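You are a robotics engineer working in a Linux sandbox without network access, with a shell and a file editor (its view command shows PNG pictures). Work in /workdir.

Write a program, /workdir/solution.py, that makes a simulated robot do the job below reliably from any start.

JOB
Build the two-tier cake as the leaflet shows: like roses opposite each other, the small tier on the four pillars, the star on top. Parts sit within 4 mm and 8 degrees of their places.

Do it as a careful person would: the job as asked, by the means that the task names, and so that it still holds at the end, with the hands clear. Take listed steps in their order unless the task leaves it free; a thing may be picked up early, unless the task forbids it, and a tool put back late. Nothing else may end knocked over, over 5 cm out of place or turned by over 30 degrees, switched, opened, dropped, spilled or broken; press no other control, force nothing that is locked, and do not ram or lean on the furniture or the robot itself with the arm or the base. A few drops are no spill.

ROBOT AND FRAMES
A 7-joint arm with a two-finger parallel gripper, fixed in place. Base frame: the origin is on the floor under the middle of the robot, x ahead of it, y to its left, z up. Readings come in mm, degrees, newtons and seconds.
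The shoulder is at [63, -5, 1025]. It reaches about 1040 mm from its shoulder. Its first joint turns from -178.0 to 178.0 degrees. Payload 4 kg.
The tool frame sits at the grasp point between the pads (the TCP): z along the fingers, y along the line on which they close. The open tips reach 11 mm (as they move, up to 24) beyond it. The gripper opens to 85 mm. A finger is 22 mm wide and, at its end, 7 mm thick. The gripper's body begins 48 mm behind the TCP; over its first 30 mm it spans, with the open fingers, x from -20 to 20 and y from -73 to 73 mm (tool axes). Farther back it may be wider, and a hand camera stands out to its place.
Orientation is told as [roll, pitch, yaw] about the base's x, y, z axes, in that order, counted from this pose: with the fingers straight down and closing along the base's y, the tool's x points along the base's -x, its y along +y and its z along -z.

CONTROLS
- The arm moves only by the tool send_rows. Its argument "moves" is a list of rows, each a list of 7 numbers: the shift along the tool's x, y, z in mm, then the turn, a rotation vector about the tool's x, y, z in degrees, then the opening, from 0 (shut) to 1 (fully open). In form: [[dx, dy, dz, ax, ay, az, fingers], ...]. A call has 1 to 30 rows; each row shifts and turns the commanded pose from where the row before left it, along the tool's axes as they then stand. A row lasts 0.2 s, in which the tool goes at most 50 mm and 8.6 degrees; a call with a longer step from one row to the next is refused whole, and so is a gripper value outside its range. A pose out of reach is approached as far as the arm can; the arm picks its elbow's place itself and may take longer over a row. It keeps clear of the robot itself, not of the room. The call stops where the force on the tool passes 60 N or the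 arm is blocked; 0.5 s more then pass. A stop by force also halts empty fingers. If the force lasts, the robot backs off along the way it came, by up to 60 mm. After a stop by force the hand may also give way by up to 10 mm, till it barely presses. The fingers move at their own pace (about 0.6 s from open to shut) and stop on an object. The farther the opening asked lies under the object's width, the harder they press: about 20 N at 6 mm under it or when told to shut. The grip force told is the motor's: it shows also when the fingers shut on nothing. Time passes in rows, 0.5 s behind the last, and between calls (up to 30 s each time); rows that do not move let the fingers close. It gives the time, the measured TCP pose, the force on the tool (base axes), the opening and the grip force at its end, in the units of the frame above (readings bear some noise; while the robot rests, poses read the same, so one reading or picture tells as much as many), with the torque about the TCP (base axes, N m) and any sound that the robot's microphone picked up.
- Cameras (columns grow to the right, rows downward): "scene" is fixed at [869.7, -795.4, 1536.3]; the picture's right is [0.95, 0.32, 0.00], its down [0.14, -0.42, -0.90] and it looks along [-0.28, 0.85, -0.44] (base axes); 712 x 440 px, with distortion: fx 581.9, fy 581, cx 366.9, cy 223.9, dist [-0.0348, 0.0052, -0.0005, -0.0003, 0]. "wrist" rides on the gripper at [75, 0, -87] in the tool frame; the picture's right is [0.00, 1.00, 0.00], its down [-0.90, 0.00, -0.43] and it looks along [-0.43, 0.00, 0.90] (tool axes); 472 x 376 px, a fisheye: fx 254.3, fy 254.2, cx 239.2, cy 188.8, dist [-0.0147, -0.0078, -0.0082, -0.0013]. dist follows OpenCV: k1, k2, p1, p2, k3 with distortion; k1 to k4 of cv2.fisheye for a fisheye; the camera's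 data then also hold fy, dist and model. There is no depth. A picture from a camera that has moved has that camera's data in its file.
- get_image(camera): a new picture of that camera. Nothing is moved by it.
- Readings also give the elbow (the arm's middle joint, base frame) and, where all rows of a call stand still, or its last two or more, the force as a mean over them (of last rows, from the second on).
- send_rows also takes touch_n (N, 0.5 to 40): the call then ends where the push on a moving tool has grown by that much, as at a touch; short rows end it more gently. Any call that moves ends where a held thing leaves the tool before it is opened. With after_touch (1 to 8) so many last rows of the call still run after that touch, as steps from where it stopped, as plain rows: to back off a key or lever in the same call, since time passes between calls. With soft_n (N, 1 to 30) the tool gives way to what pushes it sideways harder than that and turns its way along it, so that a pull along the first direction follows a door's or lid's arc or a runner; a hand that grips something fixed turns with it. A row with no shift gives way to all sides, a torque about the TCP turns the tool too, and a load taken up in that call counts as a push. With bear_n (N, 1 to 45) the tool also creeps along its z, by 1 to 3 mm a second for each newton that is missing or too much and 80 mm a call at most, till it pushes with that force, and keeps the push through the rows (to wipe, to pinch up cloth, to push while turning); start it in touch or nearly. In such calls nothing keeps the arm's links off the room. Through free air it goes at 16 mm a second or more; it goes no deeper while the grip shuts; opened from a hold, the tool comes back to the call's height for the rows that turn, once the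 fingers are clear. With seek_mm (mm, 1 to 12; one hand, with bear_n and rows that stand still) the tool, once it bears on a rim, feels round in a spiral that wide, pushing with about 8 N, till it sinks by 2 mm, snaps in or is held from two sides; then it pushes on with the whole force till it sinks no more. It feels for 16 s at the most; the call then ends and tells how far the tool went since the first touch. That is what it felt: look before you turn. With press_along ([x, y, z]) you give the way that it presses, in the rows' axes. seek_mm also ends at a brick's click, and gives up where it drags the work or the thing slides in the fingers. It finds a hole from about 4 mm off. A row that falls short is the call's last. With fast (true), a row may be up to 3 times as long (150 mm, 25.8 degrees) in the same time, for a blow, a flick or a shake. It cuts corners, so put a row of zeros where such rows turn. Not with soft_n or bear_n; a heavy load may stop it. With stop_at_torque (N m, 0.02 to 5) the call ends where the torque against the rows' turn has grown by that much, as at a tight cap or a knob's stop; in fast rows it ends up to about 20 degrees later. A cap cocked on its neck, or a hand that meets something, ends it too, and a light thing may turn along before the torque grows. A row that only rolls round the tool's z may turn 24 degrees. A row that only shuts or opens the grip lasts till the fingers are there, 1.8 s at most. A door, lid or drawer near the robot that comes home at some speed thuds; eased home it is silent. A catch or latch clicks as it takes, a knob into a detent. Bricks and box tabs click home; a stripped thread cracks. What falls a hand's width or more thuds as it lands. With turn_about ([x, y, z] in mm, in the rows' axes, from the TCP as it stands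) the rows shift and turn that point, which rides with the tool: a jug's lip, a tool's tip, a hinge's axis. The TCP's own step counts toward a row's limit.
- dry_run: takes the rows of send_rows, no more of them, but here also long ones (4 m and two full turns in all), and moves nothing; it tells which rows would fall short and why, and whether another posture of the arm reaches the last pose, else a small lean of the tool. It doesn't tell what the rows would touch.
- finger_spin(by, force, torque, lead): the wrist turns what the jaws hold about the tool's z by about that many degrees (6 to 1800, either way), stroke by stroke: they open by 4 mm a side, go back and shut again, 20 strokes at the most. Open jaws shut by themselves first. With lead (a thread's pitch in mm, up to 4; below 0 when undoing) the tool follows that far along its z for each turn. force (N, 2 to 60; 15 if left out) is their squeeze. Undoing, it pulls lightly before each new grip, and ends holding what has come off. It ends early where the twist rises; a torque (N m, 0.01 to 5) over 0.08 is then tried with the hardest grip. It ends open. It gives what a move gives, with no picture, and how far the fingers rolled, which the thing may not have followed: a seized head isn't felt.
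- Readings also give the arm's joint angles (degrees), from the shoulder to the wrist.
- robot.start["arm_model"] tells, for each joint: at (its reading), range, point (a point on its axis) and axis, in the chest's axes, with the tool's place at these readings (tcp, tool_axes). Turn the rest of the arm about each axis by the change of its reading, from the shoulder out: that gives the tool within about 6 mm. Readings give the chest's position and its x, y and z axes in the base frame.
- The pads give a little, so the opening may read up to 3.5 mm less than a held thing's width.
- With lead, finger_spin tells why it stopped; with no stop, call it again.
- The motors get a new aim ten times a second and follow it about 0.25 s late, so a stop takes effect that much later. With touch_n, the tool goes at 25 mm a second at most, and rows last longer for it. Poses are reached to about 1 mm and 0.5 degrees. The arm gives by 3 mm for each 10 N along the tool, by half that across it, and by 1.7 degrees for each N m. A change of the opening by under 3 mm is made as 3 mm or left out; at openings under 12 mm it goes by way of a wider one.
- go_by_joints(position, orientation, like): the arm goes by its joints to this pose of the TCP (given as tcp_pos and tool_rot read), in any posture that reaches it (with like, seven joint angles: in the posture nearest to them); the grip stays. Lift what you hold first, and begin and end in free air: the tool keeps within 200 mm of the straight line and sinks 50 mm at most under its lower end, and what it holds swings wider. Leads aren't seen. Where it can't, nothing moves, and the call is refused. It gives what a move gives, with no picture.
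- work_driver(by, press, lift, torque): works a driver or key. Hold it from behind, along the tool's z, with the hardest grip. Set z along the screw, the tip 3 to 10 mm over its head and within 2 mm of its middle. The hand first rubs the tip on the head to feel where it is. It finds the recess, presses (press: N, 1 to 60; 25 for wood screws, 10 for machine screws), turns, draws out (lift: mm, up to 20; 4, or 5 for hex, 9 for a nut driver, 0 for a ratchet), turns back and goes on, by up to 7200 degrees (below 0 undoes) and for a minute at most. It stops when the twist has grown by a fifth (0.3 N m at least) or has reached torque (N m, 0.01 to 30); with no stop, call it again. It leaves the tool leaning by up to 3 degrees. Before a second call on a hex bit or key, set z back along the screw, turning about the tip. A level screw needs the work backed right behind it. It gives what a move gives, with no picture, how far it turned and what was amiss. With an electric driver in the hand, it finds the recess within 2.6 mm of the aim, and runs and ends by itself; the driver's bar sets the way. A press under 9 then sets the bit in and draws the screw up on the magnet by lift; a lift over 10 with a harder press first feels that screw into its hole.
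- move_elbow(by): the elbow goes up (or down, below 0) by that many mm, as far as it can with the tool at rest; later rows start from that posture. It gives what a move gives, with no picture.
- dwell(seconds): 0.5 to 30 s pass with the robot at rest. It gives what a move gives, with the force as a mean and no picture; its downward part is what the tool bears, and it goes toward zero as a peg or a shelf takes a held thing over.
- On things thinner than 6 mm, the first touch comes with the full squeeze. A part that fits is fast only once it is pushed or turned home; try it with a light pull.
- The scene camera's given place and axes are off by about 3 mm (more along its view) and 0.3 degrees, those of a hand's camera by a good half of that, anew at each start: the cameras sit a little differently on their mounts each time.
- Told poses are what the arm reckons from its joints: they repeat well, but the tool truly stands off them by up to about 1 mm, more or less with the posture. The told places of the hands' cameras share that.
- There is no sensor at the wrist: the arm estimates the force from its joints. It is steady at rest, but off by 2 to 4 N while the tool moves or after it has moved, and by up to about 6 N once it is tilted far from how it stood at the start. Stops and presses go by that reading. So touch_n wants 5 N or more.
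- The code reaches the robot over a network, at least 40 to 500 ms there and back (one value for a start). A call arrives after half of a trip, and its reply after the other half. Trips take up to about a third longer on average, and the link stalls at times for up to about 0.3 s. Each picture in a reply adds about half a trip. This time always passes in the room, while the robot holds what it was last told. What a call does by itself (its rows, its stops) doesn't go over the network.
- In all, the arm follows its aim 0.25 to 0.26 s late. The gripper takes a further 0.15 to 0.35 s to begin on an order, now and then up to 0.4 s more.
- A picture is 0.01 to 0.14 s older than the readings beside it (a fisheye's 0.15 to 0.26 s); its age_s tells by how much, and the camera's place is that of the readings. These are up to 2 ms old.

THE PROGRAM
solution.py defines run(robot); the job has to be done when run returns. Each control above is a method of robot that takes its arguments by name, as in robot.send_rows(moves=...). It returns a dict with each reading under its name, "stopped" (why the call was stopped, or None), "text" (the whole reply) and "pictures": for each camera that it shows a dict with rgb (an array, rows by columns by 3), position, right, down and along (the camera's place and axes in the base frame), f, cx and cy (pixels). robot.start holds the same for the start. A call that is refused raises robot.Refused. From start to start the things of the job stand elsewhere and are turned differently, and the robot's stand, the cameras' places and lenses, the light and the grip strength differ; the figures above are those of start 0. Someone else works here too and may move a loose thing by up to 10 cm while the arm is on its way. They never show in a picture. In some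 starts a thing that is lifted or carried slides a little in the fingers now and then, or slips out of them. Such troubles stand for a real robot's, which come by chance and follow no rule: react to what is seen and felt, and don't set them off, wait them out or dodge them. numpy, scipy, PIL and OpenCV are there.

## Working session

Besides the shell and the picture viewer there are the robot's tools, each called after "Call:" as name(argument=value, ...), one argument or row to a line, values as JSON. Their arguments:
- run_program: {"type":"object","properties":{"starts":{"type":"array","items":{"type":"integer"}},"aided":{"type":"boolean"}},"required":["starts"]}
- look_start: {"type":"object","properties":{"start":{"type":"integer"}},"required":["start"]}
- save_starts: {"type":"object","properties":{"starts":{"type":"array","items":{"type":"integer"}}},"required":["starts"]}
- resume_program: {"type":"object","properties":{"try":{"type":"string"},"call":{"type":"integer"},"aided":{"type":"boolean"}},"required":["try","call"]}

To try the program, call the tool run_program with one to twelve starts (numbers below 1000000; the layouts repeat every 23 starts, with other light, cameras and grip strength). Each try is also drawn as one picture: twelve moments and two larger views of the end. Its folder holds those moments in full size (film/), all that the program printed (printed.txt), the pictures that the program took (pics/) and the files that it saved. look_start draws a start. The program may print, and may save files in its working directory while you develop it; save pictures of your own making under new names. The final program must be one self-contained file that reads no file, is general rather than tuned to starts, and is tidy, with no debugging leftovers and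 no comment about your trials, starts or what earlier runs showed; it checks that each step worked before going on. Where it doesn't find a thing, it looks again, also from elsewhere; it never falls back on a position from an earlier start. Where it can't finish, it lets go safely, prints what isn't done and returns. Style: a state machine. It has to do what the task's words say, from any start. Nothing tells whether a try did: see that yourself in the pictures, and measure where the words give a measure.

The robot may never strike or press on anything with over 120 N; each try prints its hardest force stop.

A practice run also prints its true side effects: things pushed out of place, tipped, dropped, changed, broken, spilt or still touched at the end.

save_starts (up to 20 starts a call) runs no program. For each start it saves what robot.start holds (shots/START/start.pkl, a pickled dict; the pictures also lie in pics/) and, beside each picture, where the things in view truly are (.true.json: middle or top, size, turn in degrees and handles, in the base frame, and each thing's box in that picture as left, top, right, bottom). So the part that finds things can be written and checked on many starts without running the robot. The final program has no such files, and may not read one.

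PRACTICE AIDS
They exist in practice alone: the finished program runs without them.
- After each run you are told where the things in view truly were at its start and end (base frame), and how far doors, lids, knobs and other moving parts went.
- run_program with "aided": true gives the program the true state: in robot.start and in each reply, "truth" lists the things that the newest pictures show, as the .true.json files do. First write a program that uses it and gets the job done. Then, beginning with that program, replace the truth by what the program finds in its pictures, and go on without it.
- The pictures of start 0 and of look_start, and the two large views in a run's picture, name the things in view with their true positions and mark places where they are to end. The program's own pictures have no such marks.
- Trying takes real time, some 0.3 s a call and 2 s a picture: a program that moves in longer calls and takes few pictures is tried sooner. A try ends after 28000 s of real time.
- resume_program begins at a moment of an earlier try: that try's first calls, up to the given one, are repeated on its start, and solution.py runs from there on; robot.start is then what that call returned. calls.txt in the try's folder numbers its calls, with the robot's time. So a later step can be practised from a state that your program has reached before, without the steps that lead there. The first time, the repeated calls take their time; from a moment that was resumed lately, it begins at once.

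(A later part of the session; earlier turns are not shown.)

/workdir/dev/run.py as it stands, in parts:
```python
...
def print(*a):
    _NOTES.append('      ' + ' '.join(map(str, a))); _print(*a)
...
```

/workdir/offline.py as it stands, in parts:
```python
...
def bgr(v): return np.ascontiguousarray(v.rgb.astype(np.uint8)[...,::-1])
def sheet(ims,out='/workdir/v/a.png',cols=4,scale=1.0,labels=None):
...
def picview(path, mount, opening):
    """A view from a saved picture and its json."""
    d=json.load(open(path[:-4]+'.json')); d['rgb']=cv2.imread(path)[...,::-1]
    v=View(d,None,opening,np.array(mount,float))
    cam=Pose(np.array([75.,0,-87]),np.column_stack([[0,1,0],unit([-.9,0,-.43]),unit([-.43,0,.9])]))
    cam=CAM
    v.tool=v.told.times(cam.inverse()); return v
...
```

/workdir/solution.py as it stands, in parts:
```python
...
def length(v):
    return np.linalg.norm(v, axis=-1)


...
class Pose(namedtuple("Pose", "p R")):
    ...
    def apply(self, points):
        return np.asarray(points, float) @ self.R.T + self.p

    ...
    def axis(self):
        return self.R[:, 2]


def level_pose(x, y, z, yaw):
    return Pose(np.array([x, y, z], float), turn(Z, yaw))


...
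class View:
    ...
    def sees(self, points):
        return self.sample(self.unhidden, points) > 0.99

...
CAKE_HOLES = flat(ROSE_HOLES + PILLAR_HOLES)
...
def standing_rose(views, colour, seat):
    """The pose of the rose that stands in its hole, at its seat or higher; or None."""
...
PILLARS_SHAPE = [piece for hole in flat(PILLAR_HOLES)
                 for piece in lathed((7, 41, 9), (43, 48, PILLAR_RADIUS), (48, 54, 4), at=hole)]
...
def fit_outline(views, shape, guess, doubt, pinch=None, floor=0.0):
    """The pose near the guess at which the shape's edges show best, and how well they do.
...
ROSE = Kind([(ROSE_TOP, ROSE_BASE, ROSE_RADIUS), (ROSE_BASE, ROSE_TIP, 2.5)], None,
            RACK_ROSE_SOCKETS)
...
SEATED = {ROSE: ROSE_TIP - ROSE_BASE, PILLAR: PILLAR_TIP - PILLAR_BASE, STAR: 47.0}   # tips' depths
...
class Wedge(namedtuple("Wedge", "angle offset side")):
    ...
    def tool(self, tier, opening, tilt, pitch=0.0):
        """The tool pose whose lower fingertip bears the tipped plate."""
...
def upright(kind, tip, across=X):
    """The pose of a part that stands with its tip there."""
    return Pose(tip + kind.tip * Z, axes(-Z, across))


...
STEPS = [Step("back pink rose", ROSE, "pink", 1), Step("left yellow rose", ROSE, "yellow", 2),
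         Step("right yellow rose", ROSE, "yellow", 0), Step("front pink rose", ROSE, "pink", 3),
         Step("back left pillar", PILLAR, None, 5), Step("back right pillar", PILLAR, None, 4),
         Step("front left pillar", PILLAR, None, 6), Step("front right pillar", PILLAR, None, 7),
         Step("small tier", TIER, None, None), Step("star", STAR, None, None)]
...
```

Call:
run_program(
  starts=[79,92,93,95,96,98,99,101,102,103,105,106],
)

```text
start 79: the program ran to its end; ended at 929 s after 522 calls; force stops 0; side effects: none; picture: runs/075_start79/film.png
truly, at the start (base frame, mm): large cake tier middle [343.0, 456.0, 891.0], turned -44.0 degrees; small cake tier middle [115.0, 574.0, 921.0], turned -45.0 degrees; cake pillar middle [417.0, 271.0, 920.0], turned -45.0 degrees; pink sugar rose middle [531.0, 368.0, 863.0], turned -31.0 degrees; cake pillar middle [454.0, 235.0, 920.0], turned -45.0 degrees; pink sugar rose middle [504.0, 256.0, 863.0], turned 99.0 degrees; cake pillar middle [540.0, 151.0, 920.0], turned -45.0 degrees; yellow sugar rose middle [658.0, 231.0, 863.0], turned 135.0 degrees; cake pillar middle [576.0, 113.0, 920.0], turned -45.0 degrees; yellow sugar rose middle [547.0, 7.0, 863.0], turned -34.0 degrees; star topper middle [496.0, 191.0, 904.0], turned -45.0 degrees; fountain auger middle [592.0, 26.0, 928.0], turned -45.0 degrees; fountain column middle [656.0, 90.0, 930.0], turned -45.0 degrees; fountain basin middle [739.0, -36.0, 868.0], turned -45.0 degrees
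truly, at the end (base frame, mm): large cake tier middle [343.0, 456.0, 891.0], turned -44.0 degrees; small cake tier middle [343.0, 454.0, 1006.0], turned -44.0 degrees; cake pillar middle [342.0, 522.0, 927.0], turned -17.0 degrees; pink sugar rose middle [397.0, 511.0, 926.0], turned -140.0 degrees; cake pillar middle [409.0, 457.0, 927.0], turned -14.0 degrees; pink sugar rose middle [289.0, 400.0, 926.0], turned -147.0 degrees; cake pillar middle [277.0, 454.0, 927.0], turned 69.0 degrees; yellow sugar rose middle [287.0, 510.0, 926.0], turned -71.0 degrees; cake pillar middle [345.0, 390.0, 927.0], turned -75.0 degrees; yellow sugar rose middle [399.0, 401.0, 926.0], turned 89.0 degrees; star topper middle [344.0, 454.0, 1034.0], turned -44.0 degrees; cake leaflet middle [558.0, 591.0, 983.0], turned -46.0 degrees
The cake is built.

start 92: the program ran to its end; ended at 770 s after 461 calls; force stops 0; side effects: none; picture: runs/075_start92/film.png
truly, at the start (base frame, mm): large cake tier middle [472.0, 375.0, 891.0], turned -41.0 degrees; small cake tier middle [256.0, 503.0, 921.0], turned -45.0 degrees; cake pillar middle [559.0, 201.0, 920.0], turned -45.0 degrees; pink sugar rose middle [568.0, 54.0, 863.0], turned -121.0 degrees; cake pillar middle [595.0, 164.0, 920.0], turned -45.0 degrees; pink sugar rose middle [688.0, 231.0, 863.0], turned -135.0 degrees; cake pillar middle [682.0, 80.0, 920.0], turned -45.0 degrees; yellow sugar rose middle [714.0, 163.0, 863.0], turned 116.0 degrees; cake pillar middle [717.0, 42.0, 920.0], turned -45.0 degrees; yellow sugar rose middle [659.0, 16.0, 880.0], turned -45.0 degrees; star topper middle [638.0, 120.0, 904.0], turned -45.0 degrees
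truly, at the end (base frame, mm): large cake tier middle [472.0, 375.0, 891.0], turned -41.0 degrees; small cake tier middle [470.0, 375.0, 1006.0], turned -41.0 degrees; pink sugar rose middle [421.0, 315.0, 926.0], turned -140.0 degrees; cake pillar middle [538.0, 379.0, 927.0], turned -21.0 degrees; cake pillar middle [406.0, 370.0, 927.0], turned 58.0 degrees; cake pillar middle [476.0, 309.0, 927.0], turned -7.0 degrees; yellow sugar rose middle [531.0, 323.0, 926.0], turned -7.0 degrees; star topper middle [469.0, 374.0, 1034.0], turned -41.0 degrees
The cake is built.

start 93: the program ran to its end; ended at 796 s after 457 calls; force stops 0; side effects: none; picture: runs/075_start93/film.png
truly, at the start (base frame, mm): large cake tier middle [304.0, 404.0, 891.0], turned 135.0 degrees; small cake tier middle [115.0, 574.0, 921.0], turned -45.0 degrees; cake pillar middle [417.0, 271.0, 920.0], turned -45.0 degrees; pink sugar rose middle [639.0, 239.0, 863.0], turned 112.0 degrees; cake pillar middle [454.0, 235.0, 920.0], turned -45.0 degrees; pink sugar rose middle [558.0, 313.0, 863.0], turned 113.0 degrees; cake pillar middle [540.0, 151.0, 920.0], turned -45.0 degrees; yellow sugar rose middle [540.0, 220.0, 863.0], turned 34.0 degrees; cake pillar middle [576.0, 113.0, 920.0], turned -45.0 degrees; yellow sugar rose middle [529.0, 396.0, 859.0], turned 45.0 degrees; star topper middle [496.0, 191.0, 904.0], turned -45.0 degrees; fountain auger middle [592.0, 26.0, 928.0], turned -45.0 degrees; fountain column middle [656.0, 90.0, 930.0], turned -45.0 degrees
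truly, at the end (base frame, mm): large cake tier middle [304.0, 404.0, 891.0], turned 135.0 degrees; small cake tier middle [305.0, 404.0, 1006.0], turned -45.0 degrees; cake pillar middle [303.0, 470.0, 927.0], turned -28.0 degrees; pink sugar rose middle [249.0, 349.0, 926.0], turned -134.0 degrees; cake pillar middle [370.0, 404.0, 927.0], turned -20.0 degrees; pink sugar rose middle [359.0, 459.0, 926.0], turned 81.0 degrees; cake pillar middle [238.0, 403.0, 927.0], turned 66.0 degrees; yellow sugar rose middle [360.0, 349.0, 926.0], turned 95.0 degrees; cake pillar middle [304.0, 338.0, 927.0], turned -72.0 degrees; star topper middle [306.0, 405.0, 1034.0], turned -45.0 degrees; cake leaflet middle [533.0, 594.0, 983.0], turned -43.0 degrees
The cake is built.

start 95: the program ran to its end; ended at 1019 s after 582 calls; force stops 0; side effects: none; picture: runs/075_start95/film.png
truly, at the start (base frame, mm): large cake tier middle [329.0, 367.0, 891.0], turned -49.0 degrees; small cake tier middle [150.0, 539.0, 921.0], turned -45.0 degrees; cake pillar middle [453.0, 236.0, 920.0], turned -45.0 degrees; pink sugar rose middle [565.0, -23.0, 863.0], turned 47.0 degrees; cake pillar middle [489.0, 199.0, 920.0], turned -45.0 degrees; pink sugar rose middle [510.0, 48.0, 859.0], turned -128.0 degrees; cake pillar middle [576.0, 115.0, 920.0], turned -45.0 degrees; yellow sugar rose middle [562.0, 281.0, 863.0], turned -161.0 degrees; cake pillar middle [611.0, 78.0, 920.0], turned -45.0 degrees; yellow sugar rose middle [641.0, 234.0, 863.0], turned 81.0 degrees; star topper middle [532.0, 155.0, 904.0], turned -45.0 degrees; fountain auger middle [627.0, -9.0, 928.0], turned -45.0 degrees; fountain column middle [691.0, 54.0, 930.0],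 turned -45.0 degrees; cake leaflet middle [510.0, 575.0, 983.0], turned -54.0 degrees
truly, at the end (base frame, mm): large cake tier middle [329.0, 368.0, 891.0], turned -49.0 degrees; small cake tier middle [329.0, 368.0, 1006.0], turned -49.0 degrees; cake pillar middle [333.0, 433.0, 927.0], turned -24.0 degrees; pink sugar rose middle [269.0, 317.0, 926.0], turned 161.0 degrees; cake pillar middle [395.0, 363.0, 927.0], turned -22.0 degrees; pink sugar rose middle [387.0, 419.0, 926.0], turned 105.0 degrees; cake pillar middle [262.0, 372.0, 927.0], turned 57.0 degrees; yellow sugar rose middle [278.0, 426.0, 926.0], turned -147.0 degrees; cake pillar middle [324.0, 301.0, 927.0], turned -79.0 degrees; yellow sugar rose middle [379.0, 309.0, 926.0], turned -165.0 degrees; star topper middle [330.0, 368.0, 1034.0], turned -50.0 degrees; cake leaflet middle [510.0, 575.0, 983.0], turned -54.0 degrees
back pink rose: the part is not where it was
small tier: the fingers press the plate with 5.4 N
The cake is built.

start 96: the program ran to its end; ended at 771 s after 453 calls; force stops 0; side effects: none; picture: runs/075_start96/film.png
truly, at the start (base frame, mm): large cake tier middle [459.0, 266.0, 891.0], turned -47.0 degrees; small cake tier middle [221.0, 397.0, 921.0], turned -45.0 degrees; cake pillar middle [523.0, 95.0, 920.0], turned -45.0 degrees; pink sugar rose middle [737.0, 147.0, 863.0], turned -26.0 degrees; cake pillar middle [560.0, 58.0, 920.0], turned -45.0 degrees; pink sugar rose middle [826.0, 87.0, 863.0], turned 122.0 degrees; cake pillar middle [646.0, -26.0, 920.0], turned -45.0 degrees; yellow sugar rose middle [604.0, 174.0, 863.0], turned 159.0 degrees; cake pillar middle [682.0, -64.0, 920.0], turned -45.0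 degrees; yellow sugar rose middle [716.0, 8.0, 859.0], turned -145.0 degrees; star topper middle [602.0, 14.0, 904.0], turned -45.0 degrees; fountain auger middle [698.0, -151.0, 928.0], turned -45.0 degrees
truly, at the end (base frame, mm): large cake tier middle [459.0, 266.0, 891.0], turned -47.0 degrees; small cake tier middle [459.0, 266.0, 1006.0], turned -46.0 degrees; cake pillar middle [526.0, 263.0, 927.0], turned -24.0 degrees; pink sugar rose middle [403.0, 212.0, 926.0], turned 103.0 degrees; cake pillar middle [394.0, 268.0, 927.0], turned 76.0 degrees; yellow sugar rose middle [406.0, 323.0, 926.0], turned -166.0 degrees; cake pillar middle [457.0, 200.0, 927.0], turned -84.0 degrees; yellow sugar rose middle [513.0, 210.0, 926.0], turned 164.0 degrees; star topper middle [460.0, 266.0, 1034.0], turned -48.0 degrees; cake leaflet middle [634.0, 452.0, 983.0], turned -48.0 degrees
front pink rose: the arm did not arrive (stopped in row 10: the held thing left the tool; the commanded pose is now the measured one)
The cake is built.

start 98: the program ran to its end; ended at 1040 s after 547 calls; force stops 0; side effects: none; picture: runs/075_start98/film.png
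truly, at the start (base frame, mm): large cake tier middle [457.0, 378.0, 891.0], turned -41.0 degrees; small cake tier middle [256.0, 503.0, 921.0], turned -45.0 degrees; cake pillar middle [559.0, 201.0, 920.0], turned -45.0 degrees; pink sugar rose middle [750.0, 178.0, 863.0], turned -8.0 degrees; cake pillar middle [595.0, 164.0, 920.0], turned -45.0 degrees; pink sugar rose middle [654.0, 304.0, 863.0], turned 129.0 degrees; cake pillar middle [682.0, 80.0, 920.0], turned -45.0 degrees; yellow sugar rose middle [718.0, 249.0, 863.0], turned -75.0 degrees; cake pillar middle [717.0, 42.0, 920.0], turned -45.0 degrees; yellow sugar rose middle [615.0, 241.0, 859.0], turned -37.0 degrees; star topper middle [638.0, 120.0, 904.0], turned -45.0 degrees; cake leaflet middle [686.0, 529.0, 983.0], turned -44.0 degrees
truly, at the end (base frame, mm): large cake tier middle [457.0, 378.0, 891.0], turned -41.0 degrees; small cake tier middle [457.0, 377.0, 1006.0], turned -42.0 degrees; cake pillar middle [453.0, 444.0, 927.0], turned -17.0 degrees; pink sugar rose middle [406.0, 319.0, 926.0], turned -135.0 degrees; cake pillar middle [523.0, 382.0, 927.0], turned -15.0 degrees; pink sugar rose middle [508.0, 436.0, 926.0], turned -130.0 degrees; cake pillar middle [391.0, 373.0, 927.0], turned 68.0 degrees; yellow sugar rose middle [516.0, 326.0, 926.0], turned -127.0 degrees; cake pillar middle [462.0, 312.0, 927.0], turned -7.0 degrees; yellow sugar rose middle [398.0, 430.0, 926.0], turned -16.0 degrees; star topper middle [458.0, 377.0, 1034.0], turned -42.0 degrees
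small tier: the fingers press the plate with 4.4 N
The cake is built.

start 99: the program ran to its end; ended at 959 s after 541 calls; force stops 0; side effects: none; picture: runs/075_start99/film.png
truly, at the start (base frame, mm): large cake tier middle [391.0, 284.0, 891.0], turned -38.0 degrees; small cake tier middle [185.0, 433.0, 921.0], turned -45.0 degrees; cake pillar middle [488.0, 130.0, 920.0], turned -45.0 degrees; pink sugar rose middle [672.0, 3.0, 863.0], turned 23.0 degrees; cake pillar middle [525.0, 93.0, 920.0], turned -45.0 degrees; pink sugar rose middle [615.0, -99.0, 863.0], turned -31.0 degrees; cake pillar middle [611.0, 9.0, 920.0], turned -45.0 degrees; yellow sugar rose middle [741.0, 125.0, 863.0], turned -66.0 degrees; cake pillar middle [646.0, -28.0, 920.0], turned -45.0 degrees; yellow sugar rose middle [596.0, 238.0, 859.0], turned -26.0 degrees; star topper middle [567.0, 49.0, 904.0], turned -45.0 degrees; cake leaflet middle [607.0, 455.0, 983.0], turned -50.0 degrees
truly, at the end (base frame, mm): large cake tier middle [391.0, 284.0, 891.0], turned -38.0 degrees; small cake tier middle [390.0, 285.0, 1006.0], turned -38.0 degrees; cake pillar middle [457.0, 291.0, 927.0], turned -16.0 degrees; pink sugar rose middle [343.0, 223.0, 926.0], turned -123.0 degrees; cake pillar middle [325.0, 275.0, 927.0], turned 70.0 degrees; yellow sugar rose middle [452.0, 236.0, 926.0], turned 141.0 degrees; cake pillar middle [398.0, 218.0, 927.0], turned -65.0 degrees; star topper middle [391.0, 284.0, 1034.0], turned -39.0 degrees; cake leaflet middle [607.0, 455.0, 983.0], turned -50.0 degrees
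The cake is built.

start 101: the program ran to its end; ended at 828 s after 474 calls; force stops 0; side effects: none; picture: runs/075_start101/film.png
truly, at the start (base frame, mm): large cake tier middle [376.0, 343.0, 891.0], turned -51.0 degrees; small cake tier middle [150.0, 468.0, 921.0], turned -45.0 degrees; cake pillar middle [453.0, 165.0, 920.0], turned -45.0 degrees; pink sugar rose middle [532.0, -60.0, 863.0], turned -69.0 degrees; cake pillar middle [489.0, 129.0, 920.0], turned -45.0 degrees; pink sugar rose middle [612.0, 263.0, 863.0], turned -56.0 degrees; cake pillar middle [576.0, 45.0, 920.0], turned -45.0 degrees; yellow sugar rose middle [531.0, 212.0, 863.0], turned 54.0 degrees; cake pillar middle [611.0, 7.0, 920.0], turned -45.0 degrees; yellow sugar rose middle [685.0, 76.0, 859.0], turned -4.0 degrees; star topper middle [532.0, 84.0, 904.0], turned -45.0 degrees; cake leaflet middle [575.0, 508.0, 983.0], turned -43.0 degrees
truly, at the end (base frame, mm): large cake tier middle [376.0, 343.0, 891.0], turned -51.0 degrees; small cake tier middle [376.0, 344.0, 1006.0], turned -51.0 degrees; cake pillar middle [383.0, 409.0, 927.0], turned -15.0 degrees; pink sugar rose middle [316.0, 294.0, 926.0], turned 125.0 degrees; cake pillar middle [442.0, 337.0, 927.0], turned -22.0 degrees; pink sugar rose middle [437.0, 393.0, 926.0], turned -179.0 degrees; cake pillar middle [310.0, 350.0, 927.0], turned 56.0 degrees; yellow sugar rose middle [327.0, 403.0, 926.0], turned -155.0 degrees; cake pillar middle [369.0, 277.0, 927.0], turned -89.0 degrees; yellow sugar rose middle [425.0, 283.0, 926.0], turned -13.0 degrees; star topper middle [377.0, 344.0, 1034.0], turned -51.0 degrees; cake leaflet middle [575.0, 508.0, 983.0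], turned -43.0 degrees
The cake is built.

start 102: the program ran to its end; ended at 903 s after 686 calls; force stops 0; side effects: none; picture: runs/075_start102/film.png
truly, at the start (base frame, mm): large cake tier middle [343.0, 456.0, 891.0], turned -44.0 degrees; small cake tier middle [115.0, 574.0, 921.0], turned -45.0 degrees; cake pillar middle [417.0, 271.0, 920.0], turned -45.0 degrees; pink sugar rose middle [531.0, 368.0, 863.0], turned -31.0 degrees; cake pillar middle [454.0, 235.0, 920.0], turned -45.0 degrees; pink sugar rose middle [504.0, 256.0, 863.0], turned 99.0 degrees; cake pillar middle [540.0, 151.0, 920.0], turned -45.0 degrees; yellow sugar rose middle [658.0, 231.0, 863.0], turned 135.0 degrees; cake pillar middle [576.0, 113.0, 920.0], turned -45.0 degrees; yellow sugar rose middle [547.0, 7.0, 863.0], turned -34.0 degrees; star topper middle [496.0, 191.0, 904.0], turned -45.0 degrees
truly, at the end (base frame, mm): large cake tier middle [343.0, 456.0, 891.0], turned -44.0 degrees; small cake tier middle [343.0, 455.0, 1006.0], turned -44.0 degrees; cake pillar middle [342.0, 523.0, 927.0], turned -17.0 degrees; pink sugar rose middle [289.0, 400.0, 926.0], turned -178.0 degrees; cake pillar middle [409.0, 457.0, 927.0], turned -13.0 degrees; pink sugar rose middle [397.0, 511.0, 926.0], turned -173.0 degrees; cake pillar middle [277.0, 455.0, 927.0], turned 105.0 degrees; cake pillar middle [344.0, 390.0, 927.0], turned 8.0 degrees; yellow sugar rose middle [400.0, 402.0, 926.0], turned 86.0 degrees; star topper middle [344.0, 455.0, 1034.0], turned -44.0 degrees; cake leaflet middle [558.0, 591.0, 983.0], turned -46.0 degrees
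back pink rose: the part has moved
back pink rose: the part is not where it was
right yellow rose: no such part is in sight
right yellow rose: no such part is in sight
front left pillar: the part's tip does not show
The cake is built.

start 103: the program ran to its end; ended at 989 s after 544 calls; force stops 0; side effects: none; picture: runs/075_start103/film.png
truly, at the start (base frame, mm): large cake tier middle [285.0, 339.0, 891.0], turned -43.0 degrees; small cake tier middle [79.0, 468.0, 921.0], turned -45.0 degrees; cake pillar middle [382.0, 165.0, 920.0], turned -45.0 degrees; pink sugar rose middle [508.0, -72.0, 874.0], turned -15.0 degrees; cake pillar middle [419.0, 129.0, 920.0], turned -45.0 degrees; pink sugar rose middle [457.0, 255.0, 863.0], turned 60.0 degrees; cake pillar middle [505.0, 45.0, 920.0], turned -45.0 degrees; yellow sugar rose middle [440.0, 23.0, 880.0], turned -45.0 degrees; cake pillar middle [540.0, 7.0, 920.0], turned -45.0 degrees; yellow sugar rose middle [531.0, 180.0, 863.0], turned -3.0 degrees; star topper middle [461.0, 84.0, 904.0], turned -45.0 degrees; fountain auger middle [556.0, -80.0, 928.0], turned -45.0 degrees; fountain column middle [620.0, -16.0, 930.0], turned -45.0 degrees; fountain basin middle [704.0, -142.0, 868.0], turned -45.0 degrees
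truly, at the end (base frame, mm): large cake tier middle [285.0, 339.0, 891.0], turned -43.0 degrees; small cake tier middle [284.0, 338.0, 1006.0], turned -44.0 degrees; pink sugar rose middle [232.0, 282.0, 926.0], turned -98.0 degrees; cake pillar middle [350.0, 341.0, 927.0], turned -16.0 degrees; pink sugar rose middle [339.0, 396.0, 926.0], turned -159.0 degrees; cake pillar middle [218.0, 337.0, 927.0], turned 64.0 degrees; yellow sugar rose middle [342.0, 285.0, 926.0], turned -8.0 degrees; cake pillar middle [287.0, 273.0, 927.0], turned -70.0 degrees; star topper middle [284.0, 337.0, 1034.0], turned -43.0 degrees; cake leaflet middle [474.0, 525.0, 983.0], turned -38.0 degrees
small tier: the fingers press the plate with 3.4 N
The cake is built.

start 105: the program ran to its end; ended at 895 s after 510 calls; force stops 0; side effects: none; picture: runs/075_start105/film.png
truly, at the start (base frame, mm): large cake tier middle [383.0, 329.0, 891.0], turned 142.0 degrees; small cake tier middle [185.0, 503.0, 921.0], turned -45.0 degrees; cake pillar middle [488.0, 201.0, 920.0], turned -45.0 degrees; pink sugar rose middle [634.0, 249.0, 863.0], turned 108.0 degrees; cake pillar middle [525.0, 164.0, 920.0], turned -45.0 degrees; pink sugar rose middle [549.0, 205.0, 863.0], turned -109.0 degrees; cake pillar middle [611.0, 80.0, 920.0], turned -45.0 degrees; yellow sugar rose middle [459.0, 85.0, 863.0], turned -146.0 degrees; cake pillar middle [646.0, 42.0, 920.0], turned -45.0 degrees; yellow sugar rose middle [588.0, 16.0, 880.0], turned -45.0 degrees; star topper middle [567.0, 120.0, 904.0], turned -45.0 degrees; fountain auger middle [663.0, -45.0, 928.0], turned -45.0 degrees
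truly, at the end (base frame, mm): large cake tier middle [383.0, 329.0, 891.0], turned 142.0 degrees; small cake tier middle [383.0, 327.0, 1006.0], turned -39.0 degrees; cake pillar middle [375.0, 394.0, 927.0], turned -17.0 degrees; pink sugar rose middle [334.0, 268.0, 926.0], turned 58.0 degrees; cake pillar middle [449.0, 336.0, 927.0], turned -27.0 degrees; pink sugar rose middle [431.0, 389.0, 926.0], turned 164.0 degrees; cake pillar middle [317.0, 320.0, 927.0], turned 65.0 degrees; yellow sugar rose middle [322.0, 377.0, 926.0], turned -136.0 degrees; cake pillar middle [391.0, 263.0, 927.0], turned -69.0 degrees; yellow sugar rose middle [445.0, 281.0, 926.0], turned -9.0 degrees; star topper middle [384.0, 327.0, 1034.0], turned -37.0 degrees; cake leaflet middle [627.0, 512.0, 983.0], turned -44.0 degrees
front pink rose: the part has moved
front pink rose: the part is not where it was
The cake is built.

start 106: the program ran to its end; ended at 1001 s after 519 calls; force stops 0; side effects: none; picture: runs/075_start106/film.png
truly, at the start (base frame, mm): large cake tier middle [342.0, 333.0, 891.0], turned -48.0 degrees; small cake tier middle [150.0, 468.0, 921.0], turned -45.0 degrees; cake pillar middle [453.0, 165.0, 920.0], turned -45.0 degrees; pink sugar rose middle [620.0, 116.0, 863.0], turned 33.0 degrees; cake pillar middle [489.0, 129.0, 920.0], turned -45.0 degrees; pink sugar rose middle [517.0, 245.0, 863.0], turned 53.0 degrees; cake pillar middle [576.0, 45.0, 920.0], turned -45.0 degrees; yellow sugar rose middle [591.0, 252.0, 863.0], turned -132.0 degrees; cake pillar middle [611.0, 7.0, 920.0], turned -45.0 degrees; yellow sugar rose middle [466.0, 6.0, 859.0], turned 32.0 degrees; star topper middle [532.0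, 84.0, 904.0], turned -45.0 degrees; fountain auger middle [627.0, -80.0, 928.0], turned -45.0 degrees; fountain column middle [691.0, -16.0, 930.0], turned -45.0 degrees
truly, at the end (base frame, mm): large cake tier middle [342.0, 333.0, 891.0], turned -48.0 degrees; small cake tier middle [343.0, 334.0, 1006.0], turned -48.0 degrees; cake pillar middle [346.0, 400.0, 927.0], turned -18.0 degrees; pink sugar rose middle [284.0, 281.0, 926.0], turned 166.0 degrees; cake pillar middle [408.0, 330.0, 927.0], turned -21.0 degrees; cake pillar middle [277.0, 337.0, 927.0], turned 56.0 degrees; cake pillar middle [339.0, 267.0, 927.0], turned -80.0 degrees; yellow sugar rose middle [394.0, 276.0, 926.0], turned -163.0 degrees; star topper middle [344.0, 333.0, 1034.0], turned -48.0 degrees; cake leaflet middle [529.0, 524.0, 983.0], turned -44.0 degrees
The cake is built.
```

```bash
cd /workdir; cmp solution.py final_075.py && echo same; cat > t80.py <<'EOF'
from offline import *
C={79:(343,456,-44),92:(472,375,-41),93:(304,404,-45),95:(329,368,-49),96:(459,266,-47),98:(457,378,-41),99:(391,284,-38),101:(376,343,-51),102:(343,456,-44),103:(285,339,-43),105:(383,329,-38),106:(342,333,-48)}
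ims=[];lab=[]
for s in (92,93,96,99,102,103,106):
    x,y,yaw=C[s]; cake=level_pose(x,y,932,yaw)
    V=[picview(p,np.zeros(6),85) for p in sorted(glob.glob('runs/075_start%d/pics/*_wrist.png'%s))[-22:]]
    # views from above the small tier while it still stood on its stand, which show the large tier whole
    side=[i for i,v in enumerate(V) if abs(v.tool.axis[2])<0.6]
    pre=[v for v in V[:side[0]]]
    last=[v for v in pre if length((v.eye-cake.p)[:2])<130][-1]
    far=[v for v in pre[-3:] if v.sees(cake.p+20*Z)]
    end=[V[i] for i in side if length((V[i].eye-cake.p)[:2])<330][-1]
    out=[]
    for st in STEPS[:4]:
        seat=upright(ROSE,cake.apply(CAKE_HOLES[st.hole])-SEATED[ROSE]*Z,cake.R[:,0]); W=[v for v in pre[-12:] if length((v.eye-cake.p)[:2])<200]
        r=standing_rose(W,st.colour,seat); out.append((st.name[:10],None if r is None else round(float(r.p[2]-seat.p[2]),1)))
    p,sc=fit_outline([end],PILLARS_SHAPE,cake,(2,2,1.5,.1,.1,.1))
    print(s,out,'pillars',p.p-cake.p,round(sc,2))
    ims+= [cv2.resize(bgr(last),None,fx=.75,fy=.75,interpolation=cv2.INTER_AREA), cv2.resize(bgr(end),None,fx=.75,fy=.75,interpolation=cv2.INTER_AREA)]; lab+=[s,s]
sheet(ims,cols=4,labels=lab)
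EOF
python3 t80.py
```

```text
same
92 [('back pink ', 2.2), ('left yello', 2.8), ('right yell', 2.3), ('front pink', 4.1)] pillars [ 0.5  0.7 -1. ] 0.38
93 [('back pink ', 0.9), ('left yello', 0.1), ('right yell', -1.3), ('front pink', 0.2)] pillars [ 0.5  2.6 -1.7] 0.38
96 [('back pink ', 0.2), ('left yello', 1.3), ('right yell', -0.4), ('front pink', 0.3)] pillars [1.8 4.7 0.6] 0.35
99 [('back pink ', -0.3), ('left yello', 0.7), ('right yell', -1.1), ('front pink', 0.7)] pillars [-0.3  0.9 -0.1] 0.4
102 [('back pink ', 0.8), ('left yello', 2.3), ('right yell', 2.2), ('front pink', 3.4)] pillars [ 1.8 -2.  -0.9] 0.33
103 [('back pink ', -0.3), ('left yello', 2.2), ('right yell', 6.2), ('front pink', 3.2)] pillars [-0.6 -2.6 -0.4] 0.37
106 [('back pink ', -0.1), ('left yello', -1.9), ('right yell', -2.7), ('front pink', -0.6)] pillars [ 2.6  0.8 -0.5] 0.36
```

View /workdir/v/a.png

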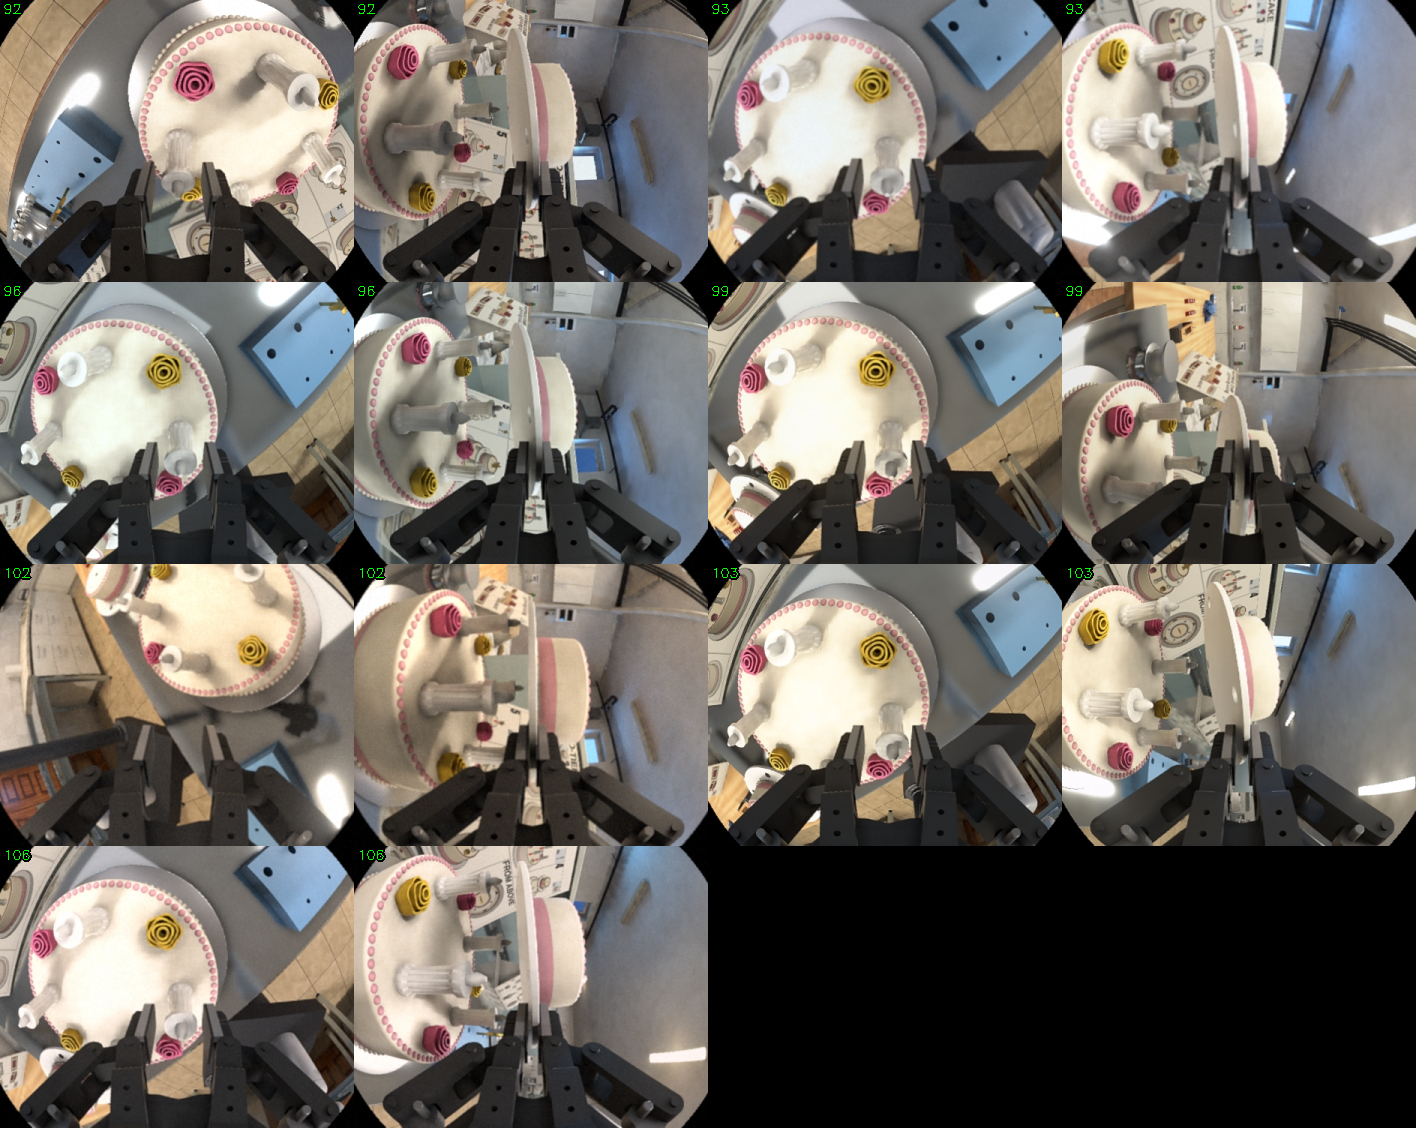

